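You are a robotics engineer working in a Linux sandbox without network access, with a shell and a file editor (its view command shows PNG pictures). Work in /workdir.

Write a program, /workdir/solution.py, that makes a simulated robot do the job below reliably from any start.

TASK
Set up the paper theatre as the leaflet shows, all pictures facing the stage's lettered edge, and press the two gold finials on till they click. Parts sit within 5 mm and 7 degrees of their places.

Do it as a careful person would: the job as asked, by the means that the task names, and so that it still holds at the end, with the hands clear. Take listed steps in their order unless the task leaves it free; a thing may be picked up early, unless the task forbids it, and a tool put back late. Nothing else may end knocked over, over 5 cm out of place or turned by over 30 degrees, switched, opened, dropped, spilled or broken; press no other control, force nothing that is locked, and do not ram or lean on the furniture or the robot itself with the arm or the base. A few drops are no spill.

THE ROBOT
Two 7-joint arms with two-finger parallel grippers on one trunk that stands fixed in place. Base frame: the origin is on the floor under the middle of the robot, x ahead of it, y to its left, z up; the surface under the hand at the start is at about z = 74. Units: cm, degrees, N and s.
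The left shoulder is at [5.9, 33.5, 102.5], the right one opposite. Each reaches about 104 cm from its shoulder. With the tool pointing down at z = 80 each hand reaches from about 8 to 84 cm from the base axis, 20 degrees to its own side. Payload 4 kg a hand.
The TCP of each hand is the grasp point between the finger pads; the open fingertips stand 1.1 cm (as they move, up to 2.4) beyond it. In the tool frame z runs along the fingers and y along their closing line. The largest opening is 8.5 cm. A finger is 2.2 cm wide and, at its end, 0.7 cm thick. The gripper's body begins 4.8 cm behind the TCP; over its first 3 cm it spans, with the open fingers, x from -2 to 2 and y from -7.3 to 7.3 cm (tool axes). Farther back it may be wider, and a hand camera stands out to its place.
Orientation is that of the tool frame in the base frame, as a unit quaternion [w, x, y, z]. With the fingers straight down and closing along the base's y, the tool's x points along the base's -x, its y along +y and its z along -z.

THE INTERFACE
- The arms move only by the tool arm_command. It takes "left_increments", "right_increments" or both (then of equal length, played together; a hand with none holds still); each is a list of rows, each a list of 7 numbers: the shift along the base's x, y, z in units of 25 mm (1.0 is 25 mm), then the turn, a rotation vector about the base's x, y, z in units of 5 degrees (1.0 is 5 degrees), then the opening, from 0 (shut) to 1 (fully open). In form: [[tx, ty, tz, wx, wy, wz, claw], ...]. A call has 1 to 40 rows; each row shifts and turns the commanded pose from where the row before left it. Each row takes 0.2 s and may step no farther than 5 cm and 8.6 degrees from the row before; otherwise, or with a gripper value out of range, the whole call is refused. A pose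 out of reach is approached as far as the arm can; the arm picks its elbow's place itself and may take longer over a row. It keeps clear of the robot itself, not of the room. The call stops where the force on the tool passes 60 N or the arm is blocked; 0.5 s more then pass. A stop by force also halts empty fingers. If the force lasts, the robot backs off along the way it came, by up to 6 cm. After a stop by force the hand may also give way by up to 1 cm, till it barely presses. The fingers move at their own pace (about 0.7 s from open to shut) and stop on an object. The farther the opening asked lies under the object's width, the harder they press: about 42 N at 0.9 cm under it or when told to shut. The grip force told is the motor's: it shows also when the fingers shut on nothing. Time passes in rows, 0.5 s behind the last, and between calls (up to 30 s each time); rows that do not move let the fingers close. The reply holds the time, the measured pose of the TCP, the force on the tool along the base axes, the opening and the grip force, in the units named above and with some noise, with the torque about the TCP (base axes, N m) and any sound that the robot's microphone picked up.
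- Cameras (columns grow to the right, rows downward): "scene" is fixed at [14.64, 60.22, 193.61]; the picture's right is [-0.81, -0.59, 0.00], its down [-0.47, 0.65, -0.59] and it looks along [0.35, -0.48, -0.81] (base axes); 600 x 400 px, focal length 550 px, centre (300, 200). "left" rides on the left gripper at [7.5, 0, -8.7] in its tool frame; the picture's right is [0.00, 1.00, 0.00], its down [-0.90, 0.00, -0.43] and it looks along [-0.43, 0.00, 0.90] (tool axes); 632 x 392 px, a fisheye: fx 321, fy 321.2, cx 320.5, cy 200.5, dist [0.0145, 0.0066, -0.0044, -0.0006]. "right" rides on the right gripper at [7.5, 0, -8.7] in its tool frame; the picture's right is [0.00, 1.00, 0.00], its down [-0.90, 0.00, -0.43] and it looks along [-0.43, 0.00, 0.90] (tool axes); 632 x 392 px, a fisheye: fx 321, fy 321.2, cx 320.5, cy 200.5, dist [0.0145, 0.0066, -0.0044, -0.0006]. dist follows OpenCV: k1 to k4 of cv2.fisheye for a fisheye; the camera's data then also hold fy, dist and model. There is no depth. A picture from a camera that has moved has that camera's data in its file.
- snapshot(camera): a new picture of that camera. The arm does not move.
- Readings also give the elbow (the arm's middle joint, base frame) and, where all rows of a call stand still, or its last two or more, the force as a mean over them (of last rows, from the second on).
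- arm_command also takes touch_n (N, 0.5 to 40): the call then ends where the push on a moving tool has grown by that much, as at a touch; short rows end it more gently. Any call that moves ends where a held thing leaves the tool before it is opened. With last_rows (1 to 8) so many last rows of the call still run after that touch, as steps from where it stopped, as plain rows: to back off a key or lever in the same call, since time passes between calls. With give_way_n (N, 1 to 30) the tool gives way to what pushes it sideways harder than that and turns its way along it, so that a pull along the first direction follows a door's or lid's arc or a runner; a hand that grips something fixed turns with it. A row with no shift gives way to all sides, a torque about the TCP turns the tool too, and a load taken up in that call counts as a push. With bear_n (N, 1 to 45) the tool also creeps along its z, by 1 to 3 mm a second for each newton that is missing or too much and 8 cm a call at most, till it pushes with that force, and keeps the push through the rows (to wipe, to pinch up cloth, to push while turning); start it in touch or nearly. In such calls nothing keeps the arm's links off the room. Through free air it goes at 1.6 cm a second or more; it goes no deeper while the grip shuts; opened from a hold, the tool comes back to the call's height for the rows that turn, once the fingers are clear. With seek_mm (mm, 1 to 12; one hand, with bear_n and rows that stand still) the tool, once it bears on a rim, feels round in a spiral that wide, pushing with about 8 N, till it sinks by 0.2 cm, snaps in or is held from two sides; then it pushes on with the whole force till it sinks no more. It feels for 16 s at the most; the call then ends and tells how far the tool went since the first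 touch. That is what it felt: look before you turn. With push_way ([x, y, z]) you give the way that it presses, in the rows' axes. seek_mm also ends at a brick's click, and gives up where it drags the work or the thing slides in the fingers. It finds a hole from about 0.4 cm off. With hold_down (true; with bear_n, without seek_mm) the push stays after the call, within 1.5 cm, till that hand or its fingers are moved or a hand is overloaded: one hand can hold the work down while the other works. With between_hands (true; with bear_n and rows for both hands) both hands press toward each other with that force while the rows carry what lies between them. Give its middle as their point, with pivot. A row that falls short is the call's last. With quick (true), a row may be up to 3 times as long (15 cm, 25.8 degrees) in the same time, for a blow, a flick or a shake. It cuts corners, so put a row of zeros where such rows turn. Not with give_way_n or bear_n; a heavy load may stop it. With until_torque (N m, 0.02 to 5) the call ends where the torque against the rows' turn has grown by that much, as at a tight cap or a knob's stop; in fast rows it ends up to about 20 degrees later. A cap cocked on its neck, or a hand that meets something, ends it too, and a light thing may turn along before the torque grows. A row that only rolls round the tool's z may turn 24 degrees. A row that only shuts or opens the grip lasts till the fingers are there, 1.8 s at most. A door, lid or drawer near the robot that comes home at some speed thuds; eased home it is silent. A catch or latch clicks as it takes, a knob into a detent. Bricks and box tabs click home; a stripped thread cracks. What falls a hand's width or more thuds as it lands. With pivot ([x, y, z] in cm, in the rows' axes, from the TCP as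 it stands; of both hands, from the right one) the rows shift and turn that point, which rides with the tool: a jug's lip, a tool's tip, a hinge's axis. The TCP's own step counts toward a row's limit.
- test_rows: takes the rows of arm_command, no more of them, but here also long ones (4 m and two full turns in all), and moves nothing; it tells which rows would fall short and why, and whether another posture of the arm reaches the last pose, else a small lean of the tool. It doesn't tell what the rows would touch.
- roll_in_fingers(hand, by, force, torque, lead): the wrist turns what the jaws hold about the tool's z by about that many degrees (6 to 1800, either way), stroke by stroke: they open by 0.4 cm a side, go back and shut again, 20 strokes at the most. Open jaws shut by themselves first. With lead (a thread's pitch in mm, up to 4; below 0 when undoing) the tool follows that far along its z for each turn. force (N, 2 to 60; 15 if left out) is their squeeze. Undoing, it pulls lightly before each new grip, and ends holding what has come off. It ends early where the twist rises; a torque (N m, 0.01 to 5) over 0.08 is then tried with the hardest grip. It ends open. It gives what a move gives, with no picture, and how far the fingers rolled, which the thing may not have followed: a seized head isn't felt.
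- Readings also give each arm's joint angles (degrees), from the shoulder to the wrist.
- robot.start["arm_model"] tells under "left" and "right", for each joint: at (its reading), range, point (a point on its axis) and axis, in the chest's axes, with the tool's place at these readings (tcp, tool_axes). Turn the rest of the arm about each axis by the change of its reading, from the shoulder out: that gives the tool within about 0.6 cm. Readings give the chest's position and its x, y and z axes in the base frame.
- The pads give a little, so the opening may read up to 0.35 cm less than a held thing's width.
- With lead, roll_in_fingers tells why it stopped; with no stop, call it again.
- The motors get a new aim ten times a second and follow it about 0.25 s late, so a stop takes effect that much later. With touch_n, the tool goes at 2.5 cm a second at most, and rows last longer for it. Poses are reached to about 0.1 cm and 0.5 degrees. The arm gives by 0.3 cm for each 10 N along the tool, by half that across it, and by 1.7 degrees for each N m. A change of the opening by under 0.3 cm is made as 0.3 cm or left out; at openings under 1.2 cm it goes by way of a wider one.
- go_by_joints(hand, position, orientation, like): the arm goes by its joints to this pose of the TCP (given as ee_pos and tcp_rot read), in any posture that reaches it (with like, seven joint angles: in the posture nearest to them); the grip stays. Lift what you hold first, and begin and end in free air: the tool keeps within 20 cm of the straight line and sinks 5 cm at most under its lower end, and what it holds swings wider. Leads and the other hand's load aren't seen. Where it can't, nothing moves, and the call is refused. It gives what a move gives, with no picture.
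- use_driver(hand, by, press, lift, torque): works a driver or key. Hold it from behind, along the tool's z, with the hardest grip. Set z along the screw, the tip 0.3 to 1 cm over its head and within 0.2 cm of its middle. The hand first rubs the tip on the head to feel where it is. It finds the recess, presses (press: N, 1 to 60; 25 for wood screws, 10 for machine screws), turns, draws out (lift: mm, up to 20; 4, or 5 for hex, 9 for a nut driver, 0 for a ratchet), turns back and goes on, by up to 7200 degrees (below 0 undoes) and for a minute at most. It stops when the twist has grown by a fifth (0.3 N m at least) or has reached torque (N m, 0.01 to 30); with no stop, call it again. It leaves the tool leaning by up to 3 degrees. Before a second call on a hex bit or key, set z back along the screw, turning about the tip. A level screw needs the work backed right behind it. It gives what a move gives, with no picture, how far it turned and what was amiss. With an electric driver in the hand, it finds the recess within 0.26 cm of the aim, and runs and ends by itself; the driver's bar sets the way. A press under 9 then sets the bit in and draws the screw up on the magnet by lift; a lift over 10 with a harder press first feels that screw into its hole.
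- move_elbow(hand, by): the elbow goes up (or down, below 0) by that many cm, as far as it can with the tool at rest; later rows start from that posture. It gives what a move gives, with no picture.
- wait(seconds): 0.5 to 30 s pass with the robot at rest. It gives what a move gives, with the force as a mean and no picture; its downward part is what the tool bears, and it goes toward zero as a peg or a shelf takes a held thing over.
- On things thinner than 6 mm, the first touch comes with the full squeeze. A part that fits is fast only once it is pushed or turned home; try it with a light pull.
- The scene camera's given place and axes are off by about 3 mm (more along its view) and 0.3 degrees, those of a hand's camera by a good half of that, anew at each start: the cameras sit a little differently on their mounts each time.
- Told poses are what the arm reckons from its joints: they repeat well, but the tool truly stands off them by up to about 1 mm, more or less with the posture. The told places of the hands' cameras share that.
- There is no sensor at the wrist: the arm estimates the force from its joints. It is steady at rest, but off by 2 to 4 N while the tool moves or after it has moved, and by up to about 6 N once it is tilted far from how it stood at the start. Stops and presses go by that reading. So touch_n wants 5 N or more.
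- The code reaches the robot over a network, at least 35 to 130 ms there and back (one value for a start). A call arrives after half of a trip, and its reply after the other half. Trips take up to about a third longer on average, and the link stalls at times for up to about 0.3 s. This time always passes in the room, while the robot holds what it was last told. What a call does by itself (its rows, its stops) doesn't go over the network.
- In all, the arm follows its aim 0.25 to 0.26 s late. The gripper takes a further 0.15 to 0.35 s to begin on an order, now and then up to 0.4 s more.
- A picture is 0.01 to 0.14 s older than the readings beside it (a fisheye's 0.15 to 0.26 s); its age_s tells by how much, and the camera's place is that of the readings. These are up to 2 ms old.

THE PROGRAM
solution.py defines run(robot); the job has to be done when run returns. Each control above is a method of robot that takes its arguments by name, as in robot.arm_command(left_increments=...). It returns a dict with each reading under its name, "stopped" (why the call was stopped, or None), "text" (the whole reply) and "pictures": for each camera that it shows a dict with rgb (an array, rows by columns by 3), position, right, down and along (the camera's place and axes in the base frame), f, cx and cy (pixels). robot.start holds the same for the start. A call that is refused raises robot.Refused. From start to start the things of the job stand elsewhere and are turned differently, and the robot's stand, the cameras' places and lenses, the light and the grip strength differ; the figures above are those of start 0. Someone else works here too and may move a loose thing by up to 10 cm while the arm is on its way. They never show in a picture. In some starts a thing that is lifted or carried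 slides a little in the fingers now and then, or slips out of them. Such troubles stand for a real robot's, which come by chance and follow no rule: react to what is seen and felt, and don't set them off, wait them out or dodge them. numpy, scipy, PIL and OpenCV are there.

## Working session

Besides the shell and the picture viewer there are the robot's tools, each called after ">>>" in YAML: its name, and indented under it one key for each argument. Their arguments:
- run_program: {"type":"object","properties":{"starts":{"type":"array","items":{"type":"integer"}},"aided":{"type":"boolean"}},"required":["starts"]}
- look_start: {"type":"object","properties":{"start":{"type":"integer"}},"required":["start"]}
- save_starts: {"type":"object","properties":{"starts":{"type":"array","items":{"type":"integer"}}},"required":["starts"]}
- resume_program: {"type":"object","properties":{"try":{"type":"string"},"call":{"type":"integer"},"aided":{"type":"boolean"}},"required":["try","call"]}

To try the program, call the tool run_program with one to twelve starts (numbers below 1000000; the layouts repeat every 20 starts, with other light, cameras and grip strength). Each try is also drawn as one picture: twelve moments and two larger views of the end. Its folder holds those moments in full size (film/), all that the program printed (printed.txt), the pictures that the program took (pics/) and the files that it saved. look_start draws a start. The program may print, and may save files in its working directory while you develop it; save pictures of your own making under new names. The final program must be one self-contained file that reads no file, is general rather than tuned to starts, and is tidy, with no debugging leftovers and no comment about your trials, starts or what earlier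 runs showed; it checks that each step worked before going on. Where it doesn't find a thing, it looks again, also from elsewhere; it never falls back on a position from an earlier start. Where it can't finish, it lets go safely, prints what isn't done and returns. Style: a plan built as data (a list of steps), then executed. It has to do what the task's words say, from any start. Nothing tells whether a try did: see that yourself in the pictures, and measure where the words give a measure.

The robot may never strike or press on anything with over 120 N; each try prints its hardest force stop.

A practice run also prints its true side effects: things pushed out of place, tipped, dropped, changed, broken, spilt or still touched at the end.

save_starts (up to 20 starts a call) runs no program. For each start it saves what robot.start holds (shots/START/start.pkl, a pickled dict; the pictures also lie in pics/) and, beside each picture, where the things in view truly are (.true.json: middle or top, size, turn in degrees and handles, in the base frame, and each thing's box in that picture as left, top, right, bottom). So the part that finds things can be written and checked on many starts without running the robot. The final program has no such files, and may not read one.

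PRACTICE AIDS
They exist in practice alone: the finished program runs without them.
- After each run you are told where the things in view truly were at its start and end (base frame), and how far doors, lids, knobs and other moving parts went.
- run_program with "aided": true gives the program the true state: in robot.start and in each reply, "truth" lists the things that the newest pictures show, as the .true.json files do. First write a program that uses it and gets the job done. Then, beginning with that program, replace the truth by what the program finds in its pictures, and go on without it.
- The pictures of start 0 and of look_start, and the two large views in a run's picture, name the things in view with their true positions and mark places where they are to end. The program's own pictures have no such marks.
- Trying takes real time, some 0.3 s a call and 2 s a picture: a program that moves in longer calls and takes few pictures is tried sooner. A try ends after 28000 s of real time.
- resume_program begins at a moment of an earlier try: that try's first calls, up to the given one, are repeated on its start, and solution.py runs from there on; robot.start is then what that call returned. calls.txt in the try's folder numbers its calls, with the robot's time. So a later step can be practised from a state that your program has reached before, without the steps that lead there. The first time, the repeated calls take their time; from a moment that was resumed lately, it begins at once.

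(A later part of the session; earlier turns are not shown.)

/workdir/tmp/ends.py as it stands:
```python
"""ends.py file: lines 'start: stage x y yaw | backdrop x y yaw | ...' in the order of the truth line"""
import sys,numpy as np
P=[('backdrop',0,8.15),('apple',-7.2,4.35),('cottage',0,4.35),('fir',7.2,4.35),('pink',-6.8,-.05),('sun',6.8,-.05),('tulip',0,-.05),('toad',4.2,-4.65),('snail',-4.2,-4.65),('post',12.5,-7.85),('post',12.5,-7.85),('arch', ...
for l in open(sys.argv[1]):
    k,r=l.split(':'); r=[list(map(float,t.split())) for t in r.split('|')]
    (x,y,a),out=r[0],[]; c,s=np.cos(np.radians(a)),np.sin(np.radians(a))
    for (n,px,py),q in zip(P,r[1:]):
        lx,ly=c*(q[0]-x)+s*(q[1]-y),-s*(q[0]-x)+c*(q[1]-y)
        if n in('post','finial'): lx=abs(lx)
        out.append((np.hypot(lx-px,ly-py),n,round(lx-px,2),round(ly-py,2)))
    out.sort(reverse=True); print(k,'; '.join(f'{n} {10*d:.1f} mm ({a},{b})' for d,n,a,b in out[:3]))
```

View /workdir/runs/041_start214/film.png

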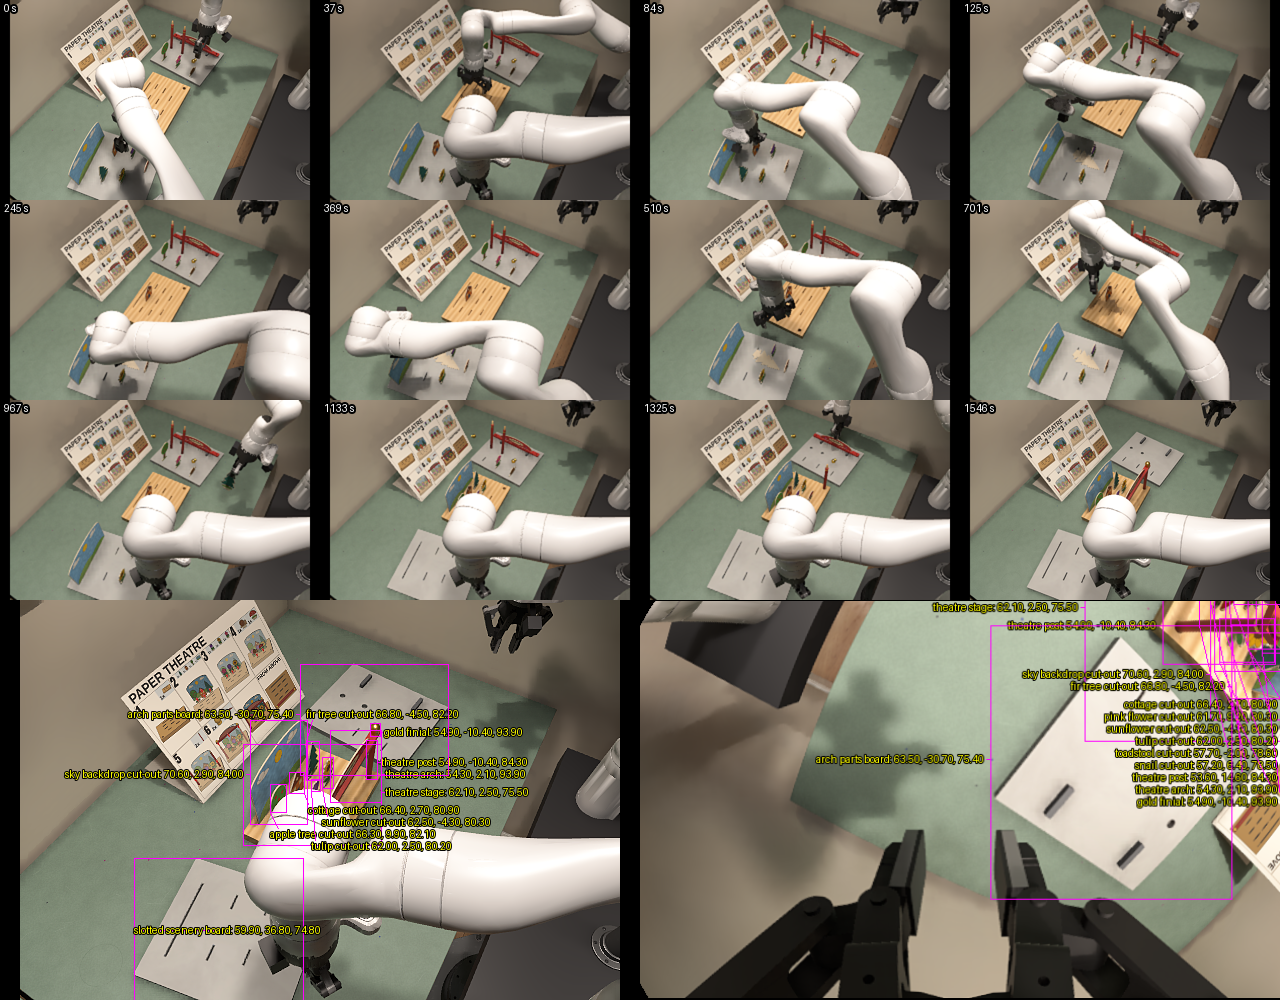

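View /workdir/runs/041_start220/film.png

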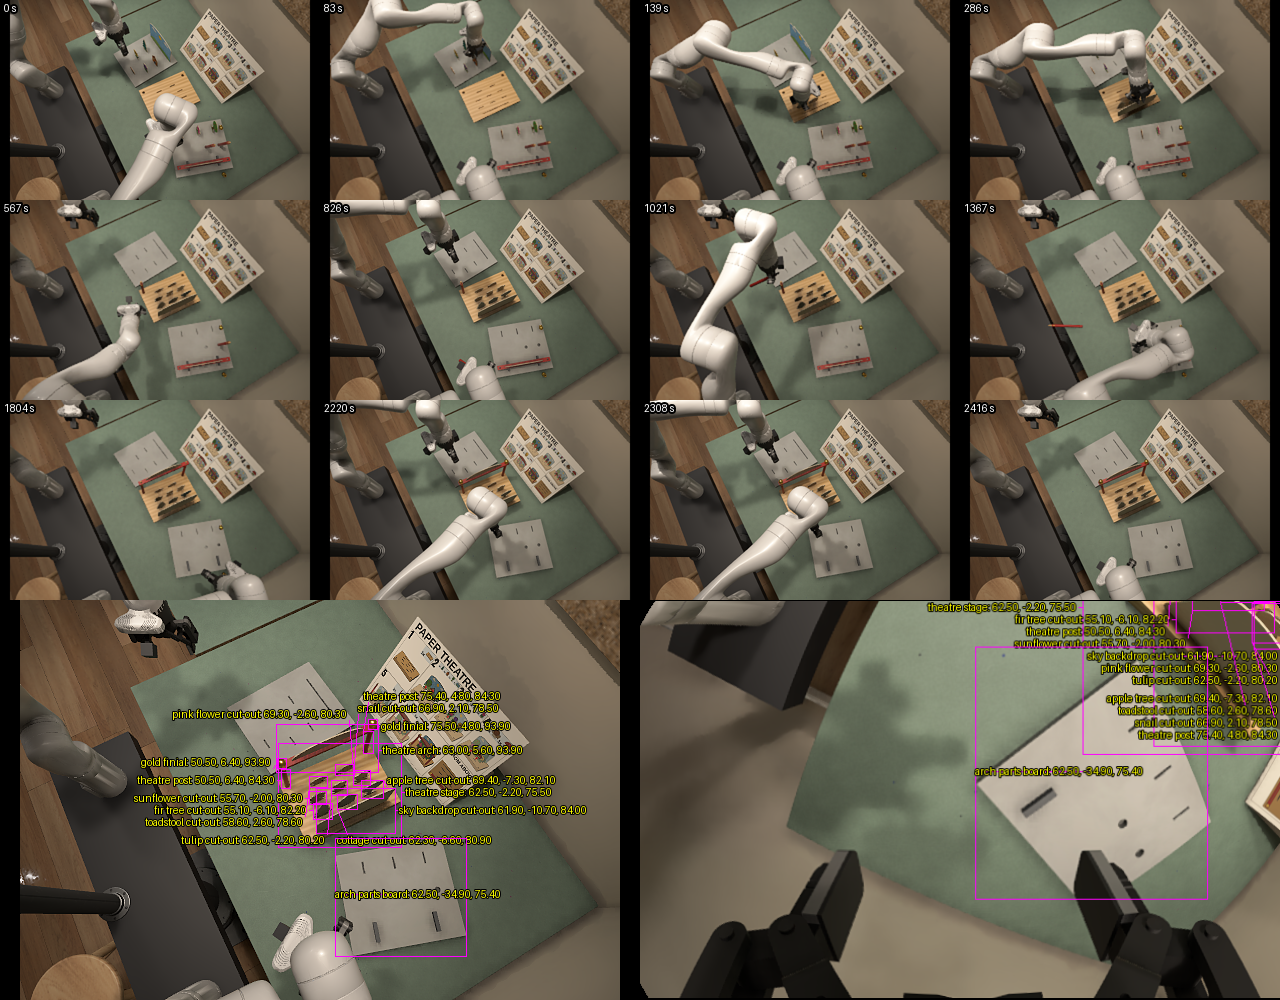

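```bash
cd /workdir && cat > tmp/041.txt <<'EOF'
212: 57.1 -0.6 8|56.0 7.5|49.4 3.1|56.5 3.7|63.7 4.7|50.4 -1.5|63.8 0.4|57.1 -0.6|61.9 -4.6|53.6 -5.7|45.7 -10.0|70.6 -6.7|58.1 -8.3|70.6 -6.7|45.7 -10.0
213: 64.8 0.4 11|63.3 8.5|56.8 3.7|63.9 4.9|71.0 6.0|58.1 -0.9|71.4 1.6|64.8 0.4|69.7 -3.4|61.5 -4.9|54.0 -9.6|78.5 -5.0|66.3 -7.3|78.5 -5.0|54.0 -9.6
214: 62.1 2.5 -87|70.6 2.9|66.3 9.9|66.4 2.7|66.8 -4.5|61.7 9.2|62.5 -4.3|62.0 2.5|57.7 -2.0|57.2 6.4|53.6 14.6|54.9 -10.4|54.3 2.1|54.9 -10.4
215: 63.2 -6.1 -171|64.4 -14.1|70.9 -9.2|63.8 -10.4|56.7 -11.3|69.9 -5.0|56.4 -7.1|63.1 -6.0|58.4 -2.2|66.6 -0.8|74.3 3.6|49.6 -0.3|62.0 1.7|74.3 3.6|49.6 -0.3
216: 61.0 -2.3 -88|69.2 -2.0|65.4 5.0|65.4 -2.1|65.6 -9.3|60.8 4.5|61.2 -9.1|61.0 -2.2|56.6 -6.7|56.2 1.7|52.7 9.9|53.6 -15.1|53.2 -2.6|52.7 9.9|53.6 -15.1
217: 63.8 1.8 -6|64.6 9.9|57.1 7.1|64.3 6.1|71.5 5.6|57.0 2.3|70.5 1.1|63.8 1.8|67.5 -3.2|59.1 -2.4|50.5 -4.7|75.4 -7.3|63.0 -6.0|75.4 -7.3|50.5 -4.7
218: 55.4 -2.8 -16|57.7 5.0|49.8 3.6|56.6 1.4|63.6 -0.4|48.8 -1.0|61.9 -4.8|55.4 -2.9|58.1 -8.4|50.1 -6.1|41.2 -6.9|65.2 -13.9|53.3 -10.4|41.2 -6.9|65.2 -13.9
219: 62.2 -2.4 -96|70.3 -3.1|67.4 4.4|66.3 -2.7|65.8 -10.0|62.8 4.4|61.5 -9.1|62.1 -2.3|57.1 -6.1|57.9 2.2|55.5 10.8|53.1 -14.1|54.4 -1.7|55.5 10.8|53.1 -14.1
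220: 62.5 -2.2 176|61.9 -10.7|69.4 -7.3|62.3 -6.6|55.1 -6.1|69.3 -2.6|55.7 -2.0|62.5 -2.2|58.6 2.6|66.9 2.1|75.4 4.8|50.5 6.4|63.0 5.6|75.5 4.8|50.5 6.4
221: 61.8 0.5 12|60.2 8.4|53.9 3.5|60.9 4.7|68.0 6.0|55.2 -1.0|68.5 1.8|61.8 0.4|66.9 -3.2|58.7 -4.9|51.2 -9.7|75.7 -4.7|63.5 -7.2|51.2 -9.7|75.6 -4.7
222: 62.3 -3.3 13|60.5 4.6|54.2 -0.5|61.3 1.1|68.3 2.6|55.7 -5.0|69.0 -1.8|62.4 -3.4|67.5 -6.9|59.3 -8.8|52.0 -13.9|76.3 -8.0|64.2 -11.0|52.0 -13.9|76.3 -8.1
223: 56.0 -0.8 -153|59.7 -8.1|64.6 -1.6|58.1 -4.9|51.6 -8.2|62.1 2.3|50.0 -4.1|56.0 -0.8|50.1 1.4|57.6 5.2|63.5 11.9|41.3 0.4|52.4 6.2|41.3 0.4|63.5 11.9
EOF
python3 tmp/ends.py tmp/041.txt; ls runs/041_start214/pics | tail -24; grep -n -i "click\|thud" runs/041_start214/calls.txt | tail; tail -5 runs/041_start214/calls.txt | cut -c1-250; grep -c . runs/041_start220/calls.txt; grep -n -i "click\|thud" runs/041_start220/calls.txt | cut -c1-200| tail; grep -n "def press_finial" -B45 -A40 solution.py
```

```text
212 apple 4.0 mm (0.09,0.39); post 1.6 mm (0.1,0.13); finial 1.6 mm (0.1,0.13)
213 apple 4.2 mm (-0.02,0.42); cottage 2.4 mm (-0.02,0.24); toad 1.2 mm (-0.12,-0.02)
214 backdrop 3.6 mm (0.05,0.36); apple 2.3 mm (0.03,0.23); sun 0.9 mm (0.01,0.09)
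215 fir 2.3 mm (0.03,-0.23); apple 1.2 mm (0.08,-0.08); tulip 1.1 mm (0.08,-0.06)
216 apple 3.1 mm (0.06,0.3); tulip 1.1 mm (-0.1,0.05); toad 1.1 mm (0.04,0.1)
217 fir 2.4 mm (0.06,0.23); apple 2.2 mm (-0.02,0.22); pink 1.6 mm (-0.02,-0.16)
218 apple 2.6 mm (0.05,0.26); fir 2.2 mm (0.02,0.22); post 1.2 mm (-0.02,-0.12)
219 cottage 2.7 mm (-0.13,-0.24); post 2.1 mm (-0.07,-0.19); finial 2.1 mm (-0.07,-0.19)
220 backdrop 3.7 mm (0.01,0.37); sun 3.2 mm (-0.0,0.32); apple 2.6 mm (-0.04,0.26)
221 fir 2.6 mm (0.01,-0.26); apple 2.5 mm (0.1,0.23); finial 1.3 mm (-0.08,-0.11)
222 apple 2.1 mm (-0.06,0.2); post 1.8 mm (-0.08,-0.16); finial 1.8 mm (-0.08,-0.16)
223 apple 2.9 mm (-0.1,0.27); sun 2.7 mm (0.04,0.27); fir 2.6 mm (0.08,0.25)
742_right.json
742_right.png
748_right.json
748_right.png
756_right.json
756_right.png
759_right.json
759_right.png
765_right.json
765_right.png
781_right.json
781_right.png
784_right.json
784_right.png
788_right.json
788_right.png
795_right.json
795_right.png
804_left.json
804_left.png
807_left.json
807_left.png
811_right.json
811_right.png
756 1540.5 s arm_command
757 1542.5 s arm_command
758 1543.6 s wait
759 1543.7 s snapshot
760 1545.6 s arm_command
1241
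2427-    part, chain, obstacles, options = arm.load, arm.chain, rig.obstacles(arm), []
2428-    fingers, others = Gripper.at(part.thickness).points, bulk_of(rig.scene.standing() + rig.scene.slabs)
2429-    spots = [spot for spot in np.array(FREE_SPOTS) if others.distance(spot[None] + UP) > 4.5]
2430-    for yaw, tilt in product(range(0, 360, 12), range(-STANDING_TILT, 31, 6)):
2431-        tool = tool_pose((0, 0, 0, yaw, tilt, 0))
2432-        pose = tool @ arm.carried
2433-        lean, bearing = np.degrees([np.arccos(np.clip(pose[2, 2], -1, 1)), np.arctan2(pose[1, 2], pose[0, 2])])
2434-        rests = 9 - lean / 6 if lean < MOST_ASKEW else -abs(lean - 92) / 10 - abs(bearing) / 40
2435-        rests -= max(-tilt - 30, 0) * max(abs(wrap(yaw)) - 25, 0) / 500
2436-        resting = apply(pose, part.points)[:, 2].min()
2437-        lowest = min(resting, apply(tool, fingers)[:, 2].min() - 0.12)
2438-        for spot in spots if resting - lowest < 0.35 else ():
2439-            put = shift(*spot - (*pose[:2, 3], lowest)) @ tool
2440-            if chain.ease(put) > 10:
2441-                options.append((rests + min(chain.ease(put) / 15, 1.5) - abs(tilt) / 100, put))
2442-    puts = (put for _, put in best_first(options) if obstacles.clearance(put, part.thickness + PLAY) > 0.1)
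2443-    rig.go(arm, *(raised(put, LIFT) for put in islice(puts, 150)))
2444-    rig.slide(arm, (0.03 - LIFT) * UP, 0.4, touch_n=8)
2445-    let_go(rig, arm)
2446-    rig.slide(arm, LIFT * UP)
2447-
2448-
2449-def grip_for_peg(rig, arm, part):
2450-    """Takes a finial, and sets it down and takes it anew till the grip suits its peg."""
2451-    for _ in range(5):
2452-        if arm.load is None:
2453-            take_finial(rig, arm, part)
2454-        if askew(inverse(arm.carried), 45) < 3 and suits_place(rig, arm):
2455-            return
2456-        set_down(rig, arm)
2457-    raise Trouble(f"no grip on the {part.name} suits its peg")
2458-
2459-
2460-def press_on_top(rig, arm, part):
2461-    """Pushes a finial that sits on its peg down with the shut fingertips."""
2462-    rig.back_off(arm)
2463-    rig.set_opening(arm, 0.0)
2464-    yaw, obstacles = aim_of(arm.tool)[3], rig.obstacles(arm)
2465-    tools = (tool_pose((*part.pose[:3, 3] + 0.8 * UP, yaw + swerve, tilt, 0)) @ shift(z=-BALL_RADIUS - fingertip(0))
2466-             for tilt, swerve in product((0, -10, -20, -30), (0, -40, 40, -80, 80, -130, 130, 180)))
2467-    rig.go(arm, *(tool for tool in tools if arm.chain.spare(tool) > 2 and obstacles.clearance(tool, 0) > TIGHT))
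2468-    rig.press(arm, 36)
2469-    rig.slide(arm, 2 * UP)
2470-
2471-
2472:def press_finial(rig, hand, name):
2473-    arm, part = rig.arms[hand], rig.scene.parts[name]
2474-    rig.rest(rig.other(arm))
2475-    if part.base is not rig.scene.stage:
2476-        grip_for_peg(rig, arm, part)
2477-        part.clicks_before = rig.clicks
2478-        insert(rig, arm)
2479-        for force in (19, 26):
2480-            if rig.clicks == part.clicks_before:
2481-                rig.press(arm, force)
2482-        let_go(rig, arm, rig.scene.stage)
2483-    if rig.clicks == part.clicks_before:
2484-        arm = rig.nearest(part)
2485-        rig.rest(rig.other(arm))
2486-        confirm(rig, arm, part)
2487-        press_on_top(rig, arm, part)
2488-    if rig.clicks == part.clicks_before:
2489-        raise Trouble(f"the {name} hasn't clicked")
2490-
2491-
2492-# ---------------------------------------------------------------- the job
2493-
2494-def check_theatre(rig):
2495-    """Looks at each part once more; one view shows several. The posts stand if the arch is in its place."""
2496-    unsure = [part for part in rig.scene.parts.values() if part.name not in POSTS]
2497-    while unsure:
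2498-        part = unsure[0]
2499-        arm = rig.nearest(part)
2500-        rig.rest(rig.other(arm))
2501-        for view in views_in_stage(rig, arm, part, 26):
2502-            unsure = [other for other in unsure if not seen_in_place(rig, other, view)]
2503-            if part not in unsure:
2504-                break
2505-        else:
2506-            raise Trouble(f"the {part.name} isn't seen in its place")
2507-
2508-
2509-def clear_hands(rig):
2510-    """Sets down what a hand may still hold, and draws both hands back."""
2511-    for arm in rig.arms.values():
2512-        if arm.load is not None:
```

```bash
cd /workdir && python3 - <<'EOF'
from PIL import Image, ImageDraw
import glob
d='runs/041_start214/pics/'
fs=['784_right','788_right','795_right','804_left','807_left','811_right']
W=Image.new('RGB',(632*2,392*3))
for i,f in enumerate(fs):
    im=Image.open(d+f+'.png').convert('RGB'); ImageDraw.Draw(im).text((5,5),f,fill='yellow'); W.paste(im,(632*(i%2),392*(i//2)))
W.save('tmp/v214.png')
d='runs/041_start220/pics/'
fs=sorted(glob.glob(d+'*.png'),key=lambda f:int(f.split('/')[-1].split('_')[0]))
print([f.split('/')[-1][:-4] for f in fs[-70:]])
EOF
grep -n "def measure\b" -B2 -A25 solution.py; grep -n "def in_place" -A14 solution.py; grep -n "def views_of" -A22 solution.py; grep -n "def survey" -A40 solution.py
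```

```text
['1045_right', '1049_right', '1063_right', '1066_right', '1070_right', '1078_right', '1086_right', '1089_right', '1094_right', '1109_right', '1112_right', '1116_right', '1124_right', '1131_right', '1134_right', '1137_right', '1140_right', '1143_right', '1150_left', '1152_right', '1153_scene', '1157_right', '1160_right', '1163_right', '1166_right', '1169_right', '1175_left', '1177_right', '1178_scene', '1182_right', '1185_right', '1188_right', '1191_right', '1194_right', '1200_left', '1202_right', '1203_scene', '1207_right', '1210_right', '1213_right', '1216_right', '1220_left', '1223_left', '1226_left', '1229_left', '1234_left', '1236_right', '1237_scene', '1241_right', '1244_right', '1247_right', '1250_right', '1254_left', '1257_left', '1260_left', '1263_left', '1268_left', '1270_right', '1271_scene', '1275_right', '1278_right', '1281_right', '1284_right', '1288_left', '1291_left', '1294_left', '1297_left', '1302_left', '1304_right', '1305_scene']
1783-
1784-
1785:def measure(rig, part, views, guess, leeway):
1786-    """The part's pose near a guess, or None if it isn't seen there."""
1787-    fit = fit_pose(part.edges, guess, views, leeway, screens=rig.scene.screens(part))
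1788-    return fit.pose if fit.share > 0.35 and fit.count > 10 else None
1789-
1790-
1791-def resting_poses(scene, part, patch, fall):
1792-    """Poses of a part that has fallen so, all over a patch: one set for each way that it may be turned."""
1793-    steps = np.arange(-patch.radius, patch.radius, 0.8)
1794-    spots = np.array([(x, y, 0) for x, y in product(steps, steps) if np.hypot(x, y) < patch.radius]) + patch.pose[:3, 3]
1795-    body = part.points[::len(part.points) // 30] - part.focus
1796-    for yaw in np.linspace(0, 360, int(np.clip(6 * norm(body).max(), 26, 72)), endpoint=False):
1797-        way = turn(2, yaw) @ turn(0, fall[0]) @ turn(1, fall[1])
1798-        points = spots[:, None] + apply(way, body)
1799-        rises = (scene.ground(points.reshape(-1, 3)).reshape(len(spots), -1) - points[..., 2]).max(1) + 0.1
1800-        poses = np.tile(way, (len(spots), 1, 1))
1801-        poses[:, :3, 3] = spots + rises[:, None] * UP - apply(way, part.focus)
1802-        yield poses
1803-
1804-
1805-def measure_fallen(rig, part, patch, views, falls):
1806-    """The pose of a part that is where it was, or has come to rest on a patch in one of these ways; else None."""
1807-    scene, middle = rig.scene, shift(*(part.points.min(0) + part.points.max(0)) / 2)
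1808-    screens, best = scene.screens(part), Fit(None, 0, 0)
1809-    fitted = partial(fit_pose, part.all_edges, views=views, leeway=ADRIFT, spans=(0.6, 0.4, 0.25, 0.1), screens=screens)
1810-
2132:def in_place(scene, part, pose):
2133-    """Whether a pose is the part's place; a round part may be turned any way about its axis."""
2134-    if pose is None:
2135-        return False
2136-    off = inverse(scene.stage.pose @ PLACES[part.name]) @ pose
2137-    distance, angle = gap(off, np.eye(4) if isinstance(part, CutOut) else turn(2, yaw_of(off)))
2138-    return distance < 0.5 and angle < 6
2139-
2140-
2141-def seen_in_place(rig, part, view):
2142-    """Whether this view shows the part in its place; notes how it stands there."""
2143-    stage = rig.scene.stage
2144-    for guess in (stage.pose @ PLACES[part.name], part.pose):
2145-        pose = measure(rig, part, [view], guess, np.maximum(part.leeway, (0.3, 0.1, 0.3, 2.5, 3, 0)))
2146-        if in_place(rig.scene, part, pose):
1613:def views_of(rig, arm, thing, swerves, elevation, distance):
1614-    """Views of a thing from those of these sides that the hand can get to, counted from the arm's own side."""
1615-    for swerve in swerves:
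1616-        with suppress(Unseen):
1617-            yield look_at(rig, arm, thing, Sight(toward_arm(arm, thing.pose) + swerve, elevation, distance))
1618-
1619-
1620-def dressed(scene, slab):
1621-    """The edges of a slab together with those of the parts on it, as a function of the eye."""
1622-    riders = scene.riders(slab)
1623-
1624-    def edges(eye):
1625-        sets = []
1626-        for thing, local in [(slab, np.eye(4))] + [(part, part.local) for part in riders]:
1627-            own = thing.edges(apply(inverse(local), eye)).moved(local)
1628-            others = sum((part.boxes.moved(part.local) for part in riders if part is not thing),
1629-                         Boxes() if thing is slab else slab.boxes.moved(shift(z=-0.2)))
1630-            sets.append(own.only(~others.hide(eye, own.points)))
1631-        return Edges.joined(sets)
1632-
1633-    return edges
1634-
1635-
1725:def survey(rig):
1726-    """Looks over the table from above, from further places as long as something is missing.
1727-
1728-    While a part is held, only the free hand looks, and only the stage is needed.
1729-    """
1730-    views, arms = [], [arm for arm in rig.arms.values() if arm.load is None]
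1731-    needed = rig.scene.slabs if len(arms) == 2 else [rig.scene.stage]
1732-    for arm in sorted(rig.arms.values(), key=Arm.outboard):
1733-        if arm not in arms or arm.outboard() < 12:
1734-            rig.rest(arm)
1735-    for aims in SURVEYS:
1736-        for arm in sorted(arms, key=lambda arm: -abs(aims[arm.hand][1])):
1737-            hover(rig, arm, aims[arm.hand])
1738-        views += [rig.snapshot(arm) for arm in arms]
1739-        found = find_slabs(rig.scene, views)
1740-        if all(slab in found for slab in needed):
1741-            for slab, pose in found.items():
1742-                slab.put(pose)
1743-            find_room(rig.scene, views + [rig.view(rig.robot.snapshot(camera="scene")["pictures"]["scene"])])
1744-            return spot_finials(rig, views)
1745-    raise Trouble("the stage and the two boards aren't all to be seen")
1746-
1747-
1748-def calibrate(rig, hand):
1749-    """Learns how the hand's camera sits on its mount, by seeing the stage from four sides."""
1750-    arm, stage = rig.arms[hand], rig.scene.stage
1751-    rig.rest(rig.other(arm))
1752-    rig.set_opening(arm, 8.5)
1753-    views = []
1754-    for quarter, (x, y) in enumerate(((-8, 7), (0, -2), (-5, 7), (0, -2))):
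1755-        aims = [(*stage.pose[:3, 3] + (x, arm.side * y, height), arm.side * 90 * quarter, 0, 0) for height in (13, 18, 24)]
1756-        rig.go(arm, *(arm.chain.drawn_in(tool_pose(aim), 2.0) for aim in aims))
1757-        views.append(rig.snapshot(arm))
1758-    edges = dressed(rig.scene, stage)
1759-    fits = [fit_pose(edges, stage.pose @ turn(2, flip), views, (1, 1, 0, 0, 0, 3), (0.6, 0.3)) for flip in (0, 180)]
1760-    mount, fit = fit_mount(edges, max(fits, key=lambda fit: fit.count).pose, views, arm.mount)
1761-    if fit.share < 0.45:
1762-        raise Trouble("the stage isn't where it was seen")
1763-    arm.mount = mount
1764-    stage.put(fit.pose)
1765-
```

View /workdir/tmp/v214.png

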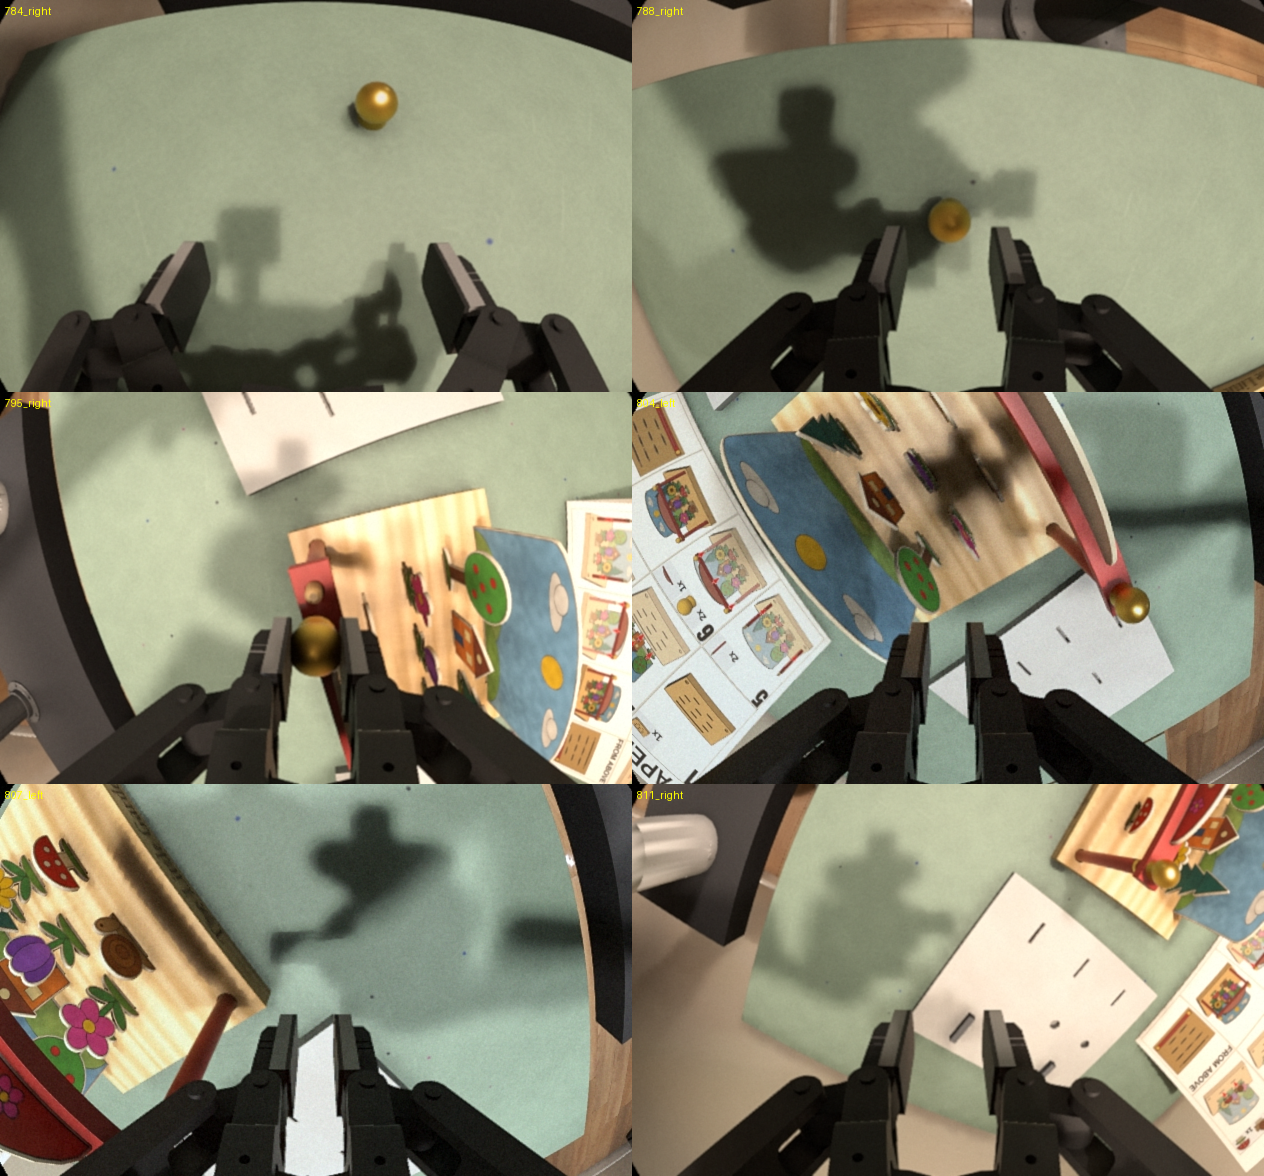

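```bash
cd /workdir && cmp solution.py runs/041_start220/solution.py && echo same-as-run; python3 - <<'EOF'
from PIL import Image, ImageDraw
d='runs/041_start220/pics/'
fs=['1134_right','1137_right','1140_right','1143_right','1291_left','1294_left']
W=Image.new('RGB',(632*2,392*3))
for i,f in enumerate(fs):
    im=Image.open(d+f+'.png').convert('RGB'); ImageDraw.Draw(im).text((5,5),f,fill='yellow'); W.paste(im,(632*(i%2),392*(i//2)))
W.save('tmp/v220.png')
EOF
grep -n "#" solution.py | grep -i -E "start|trial|run [0-9]|seed|debug|earlier"
```

```text
same-as-run
```

View /workdir/tmp/v220.png

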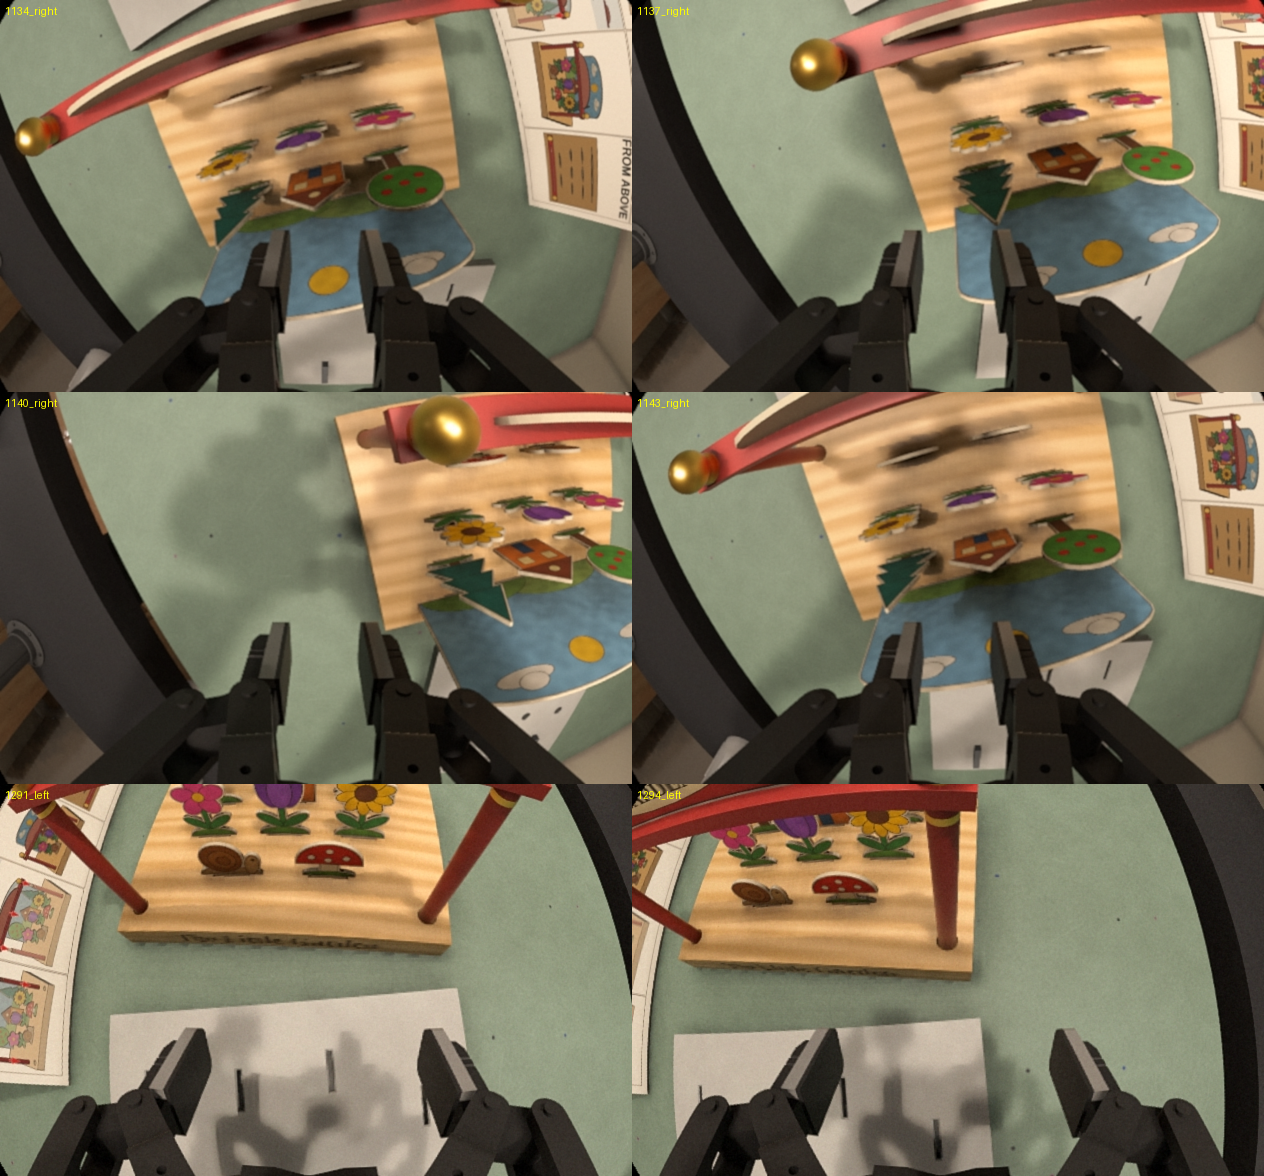

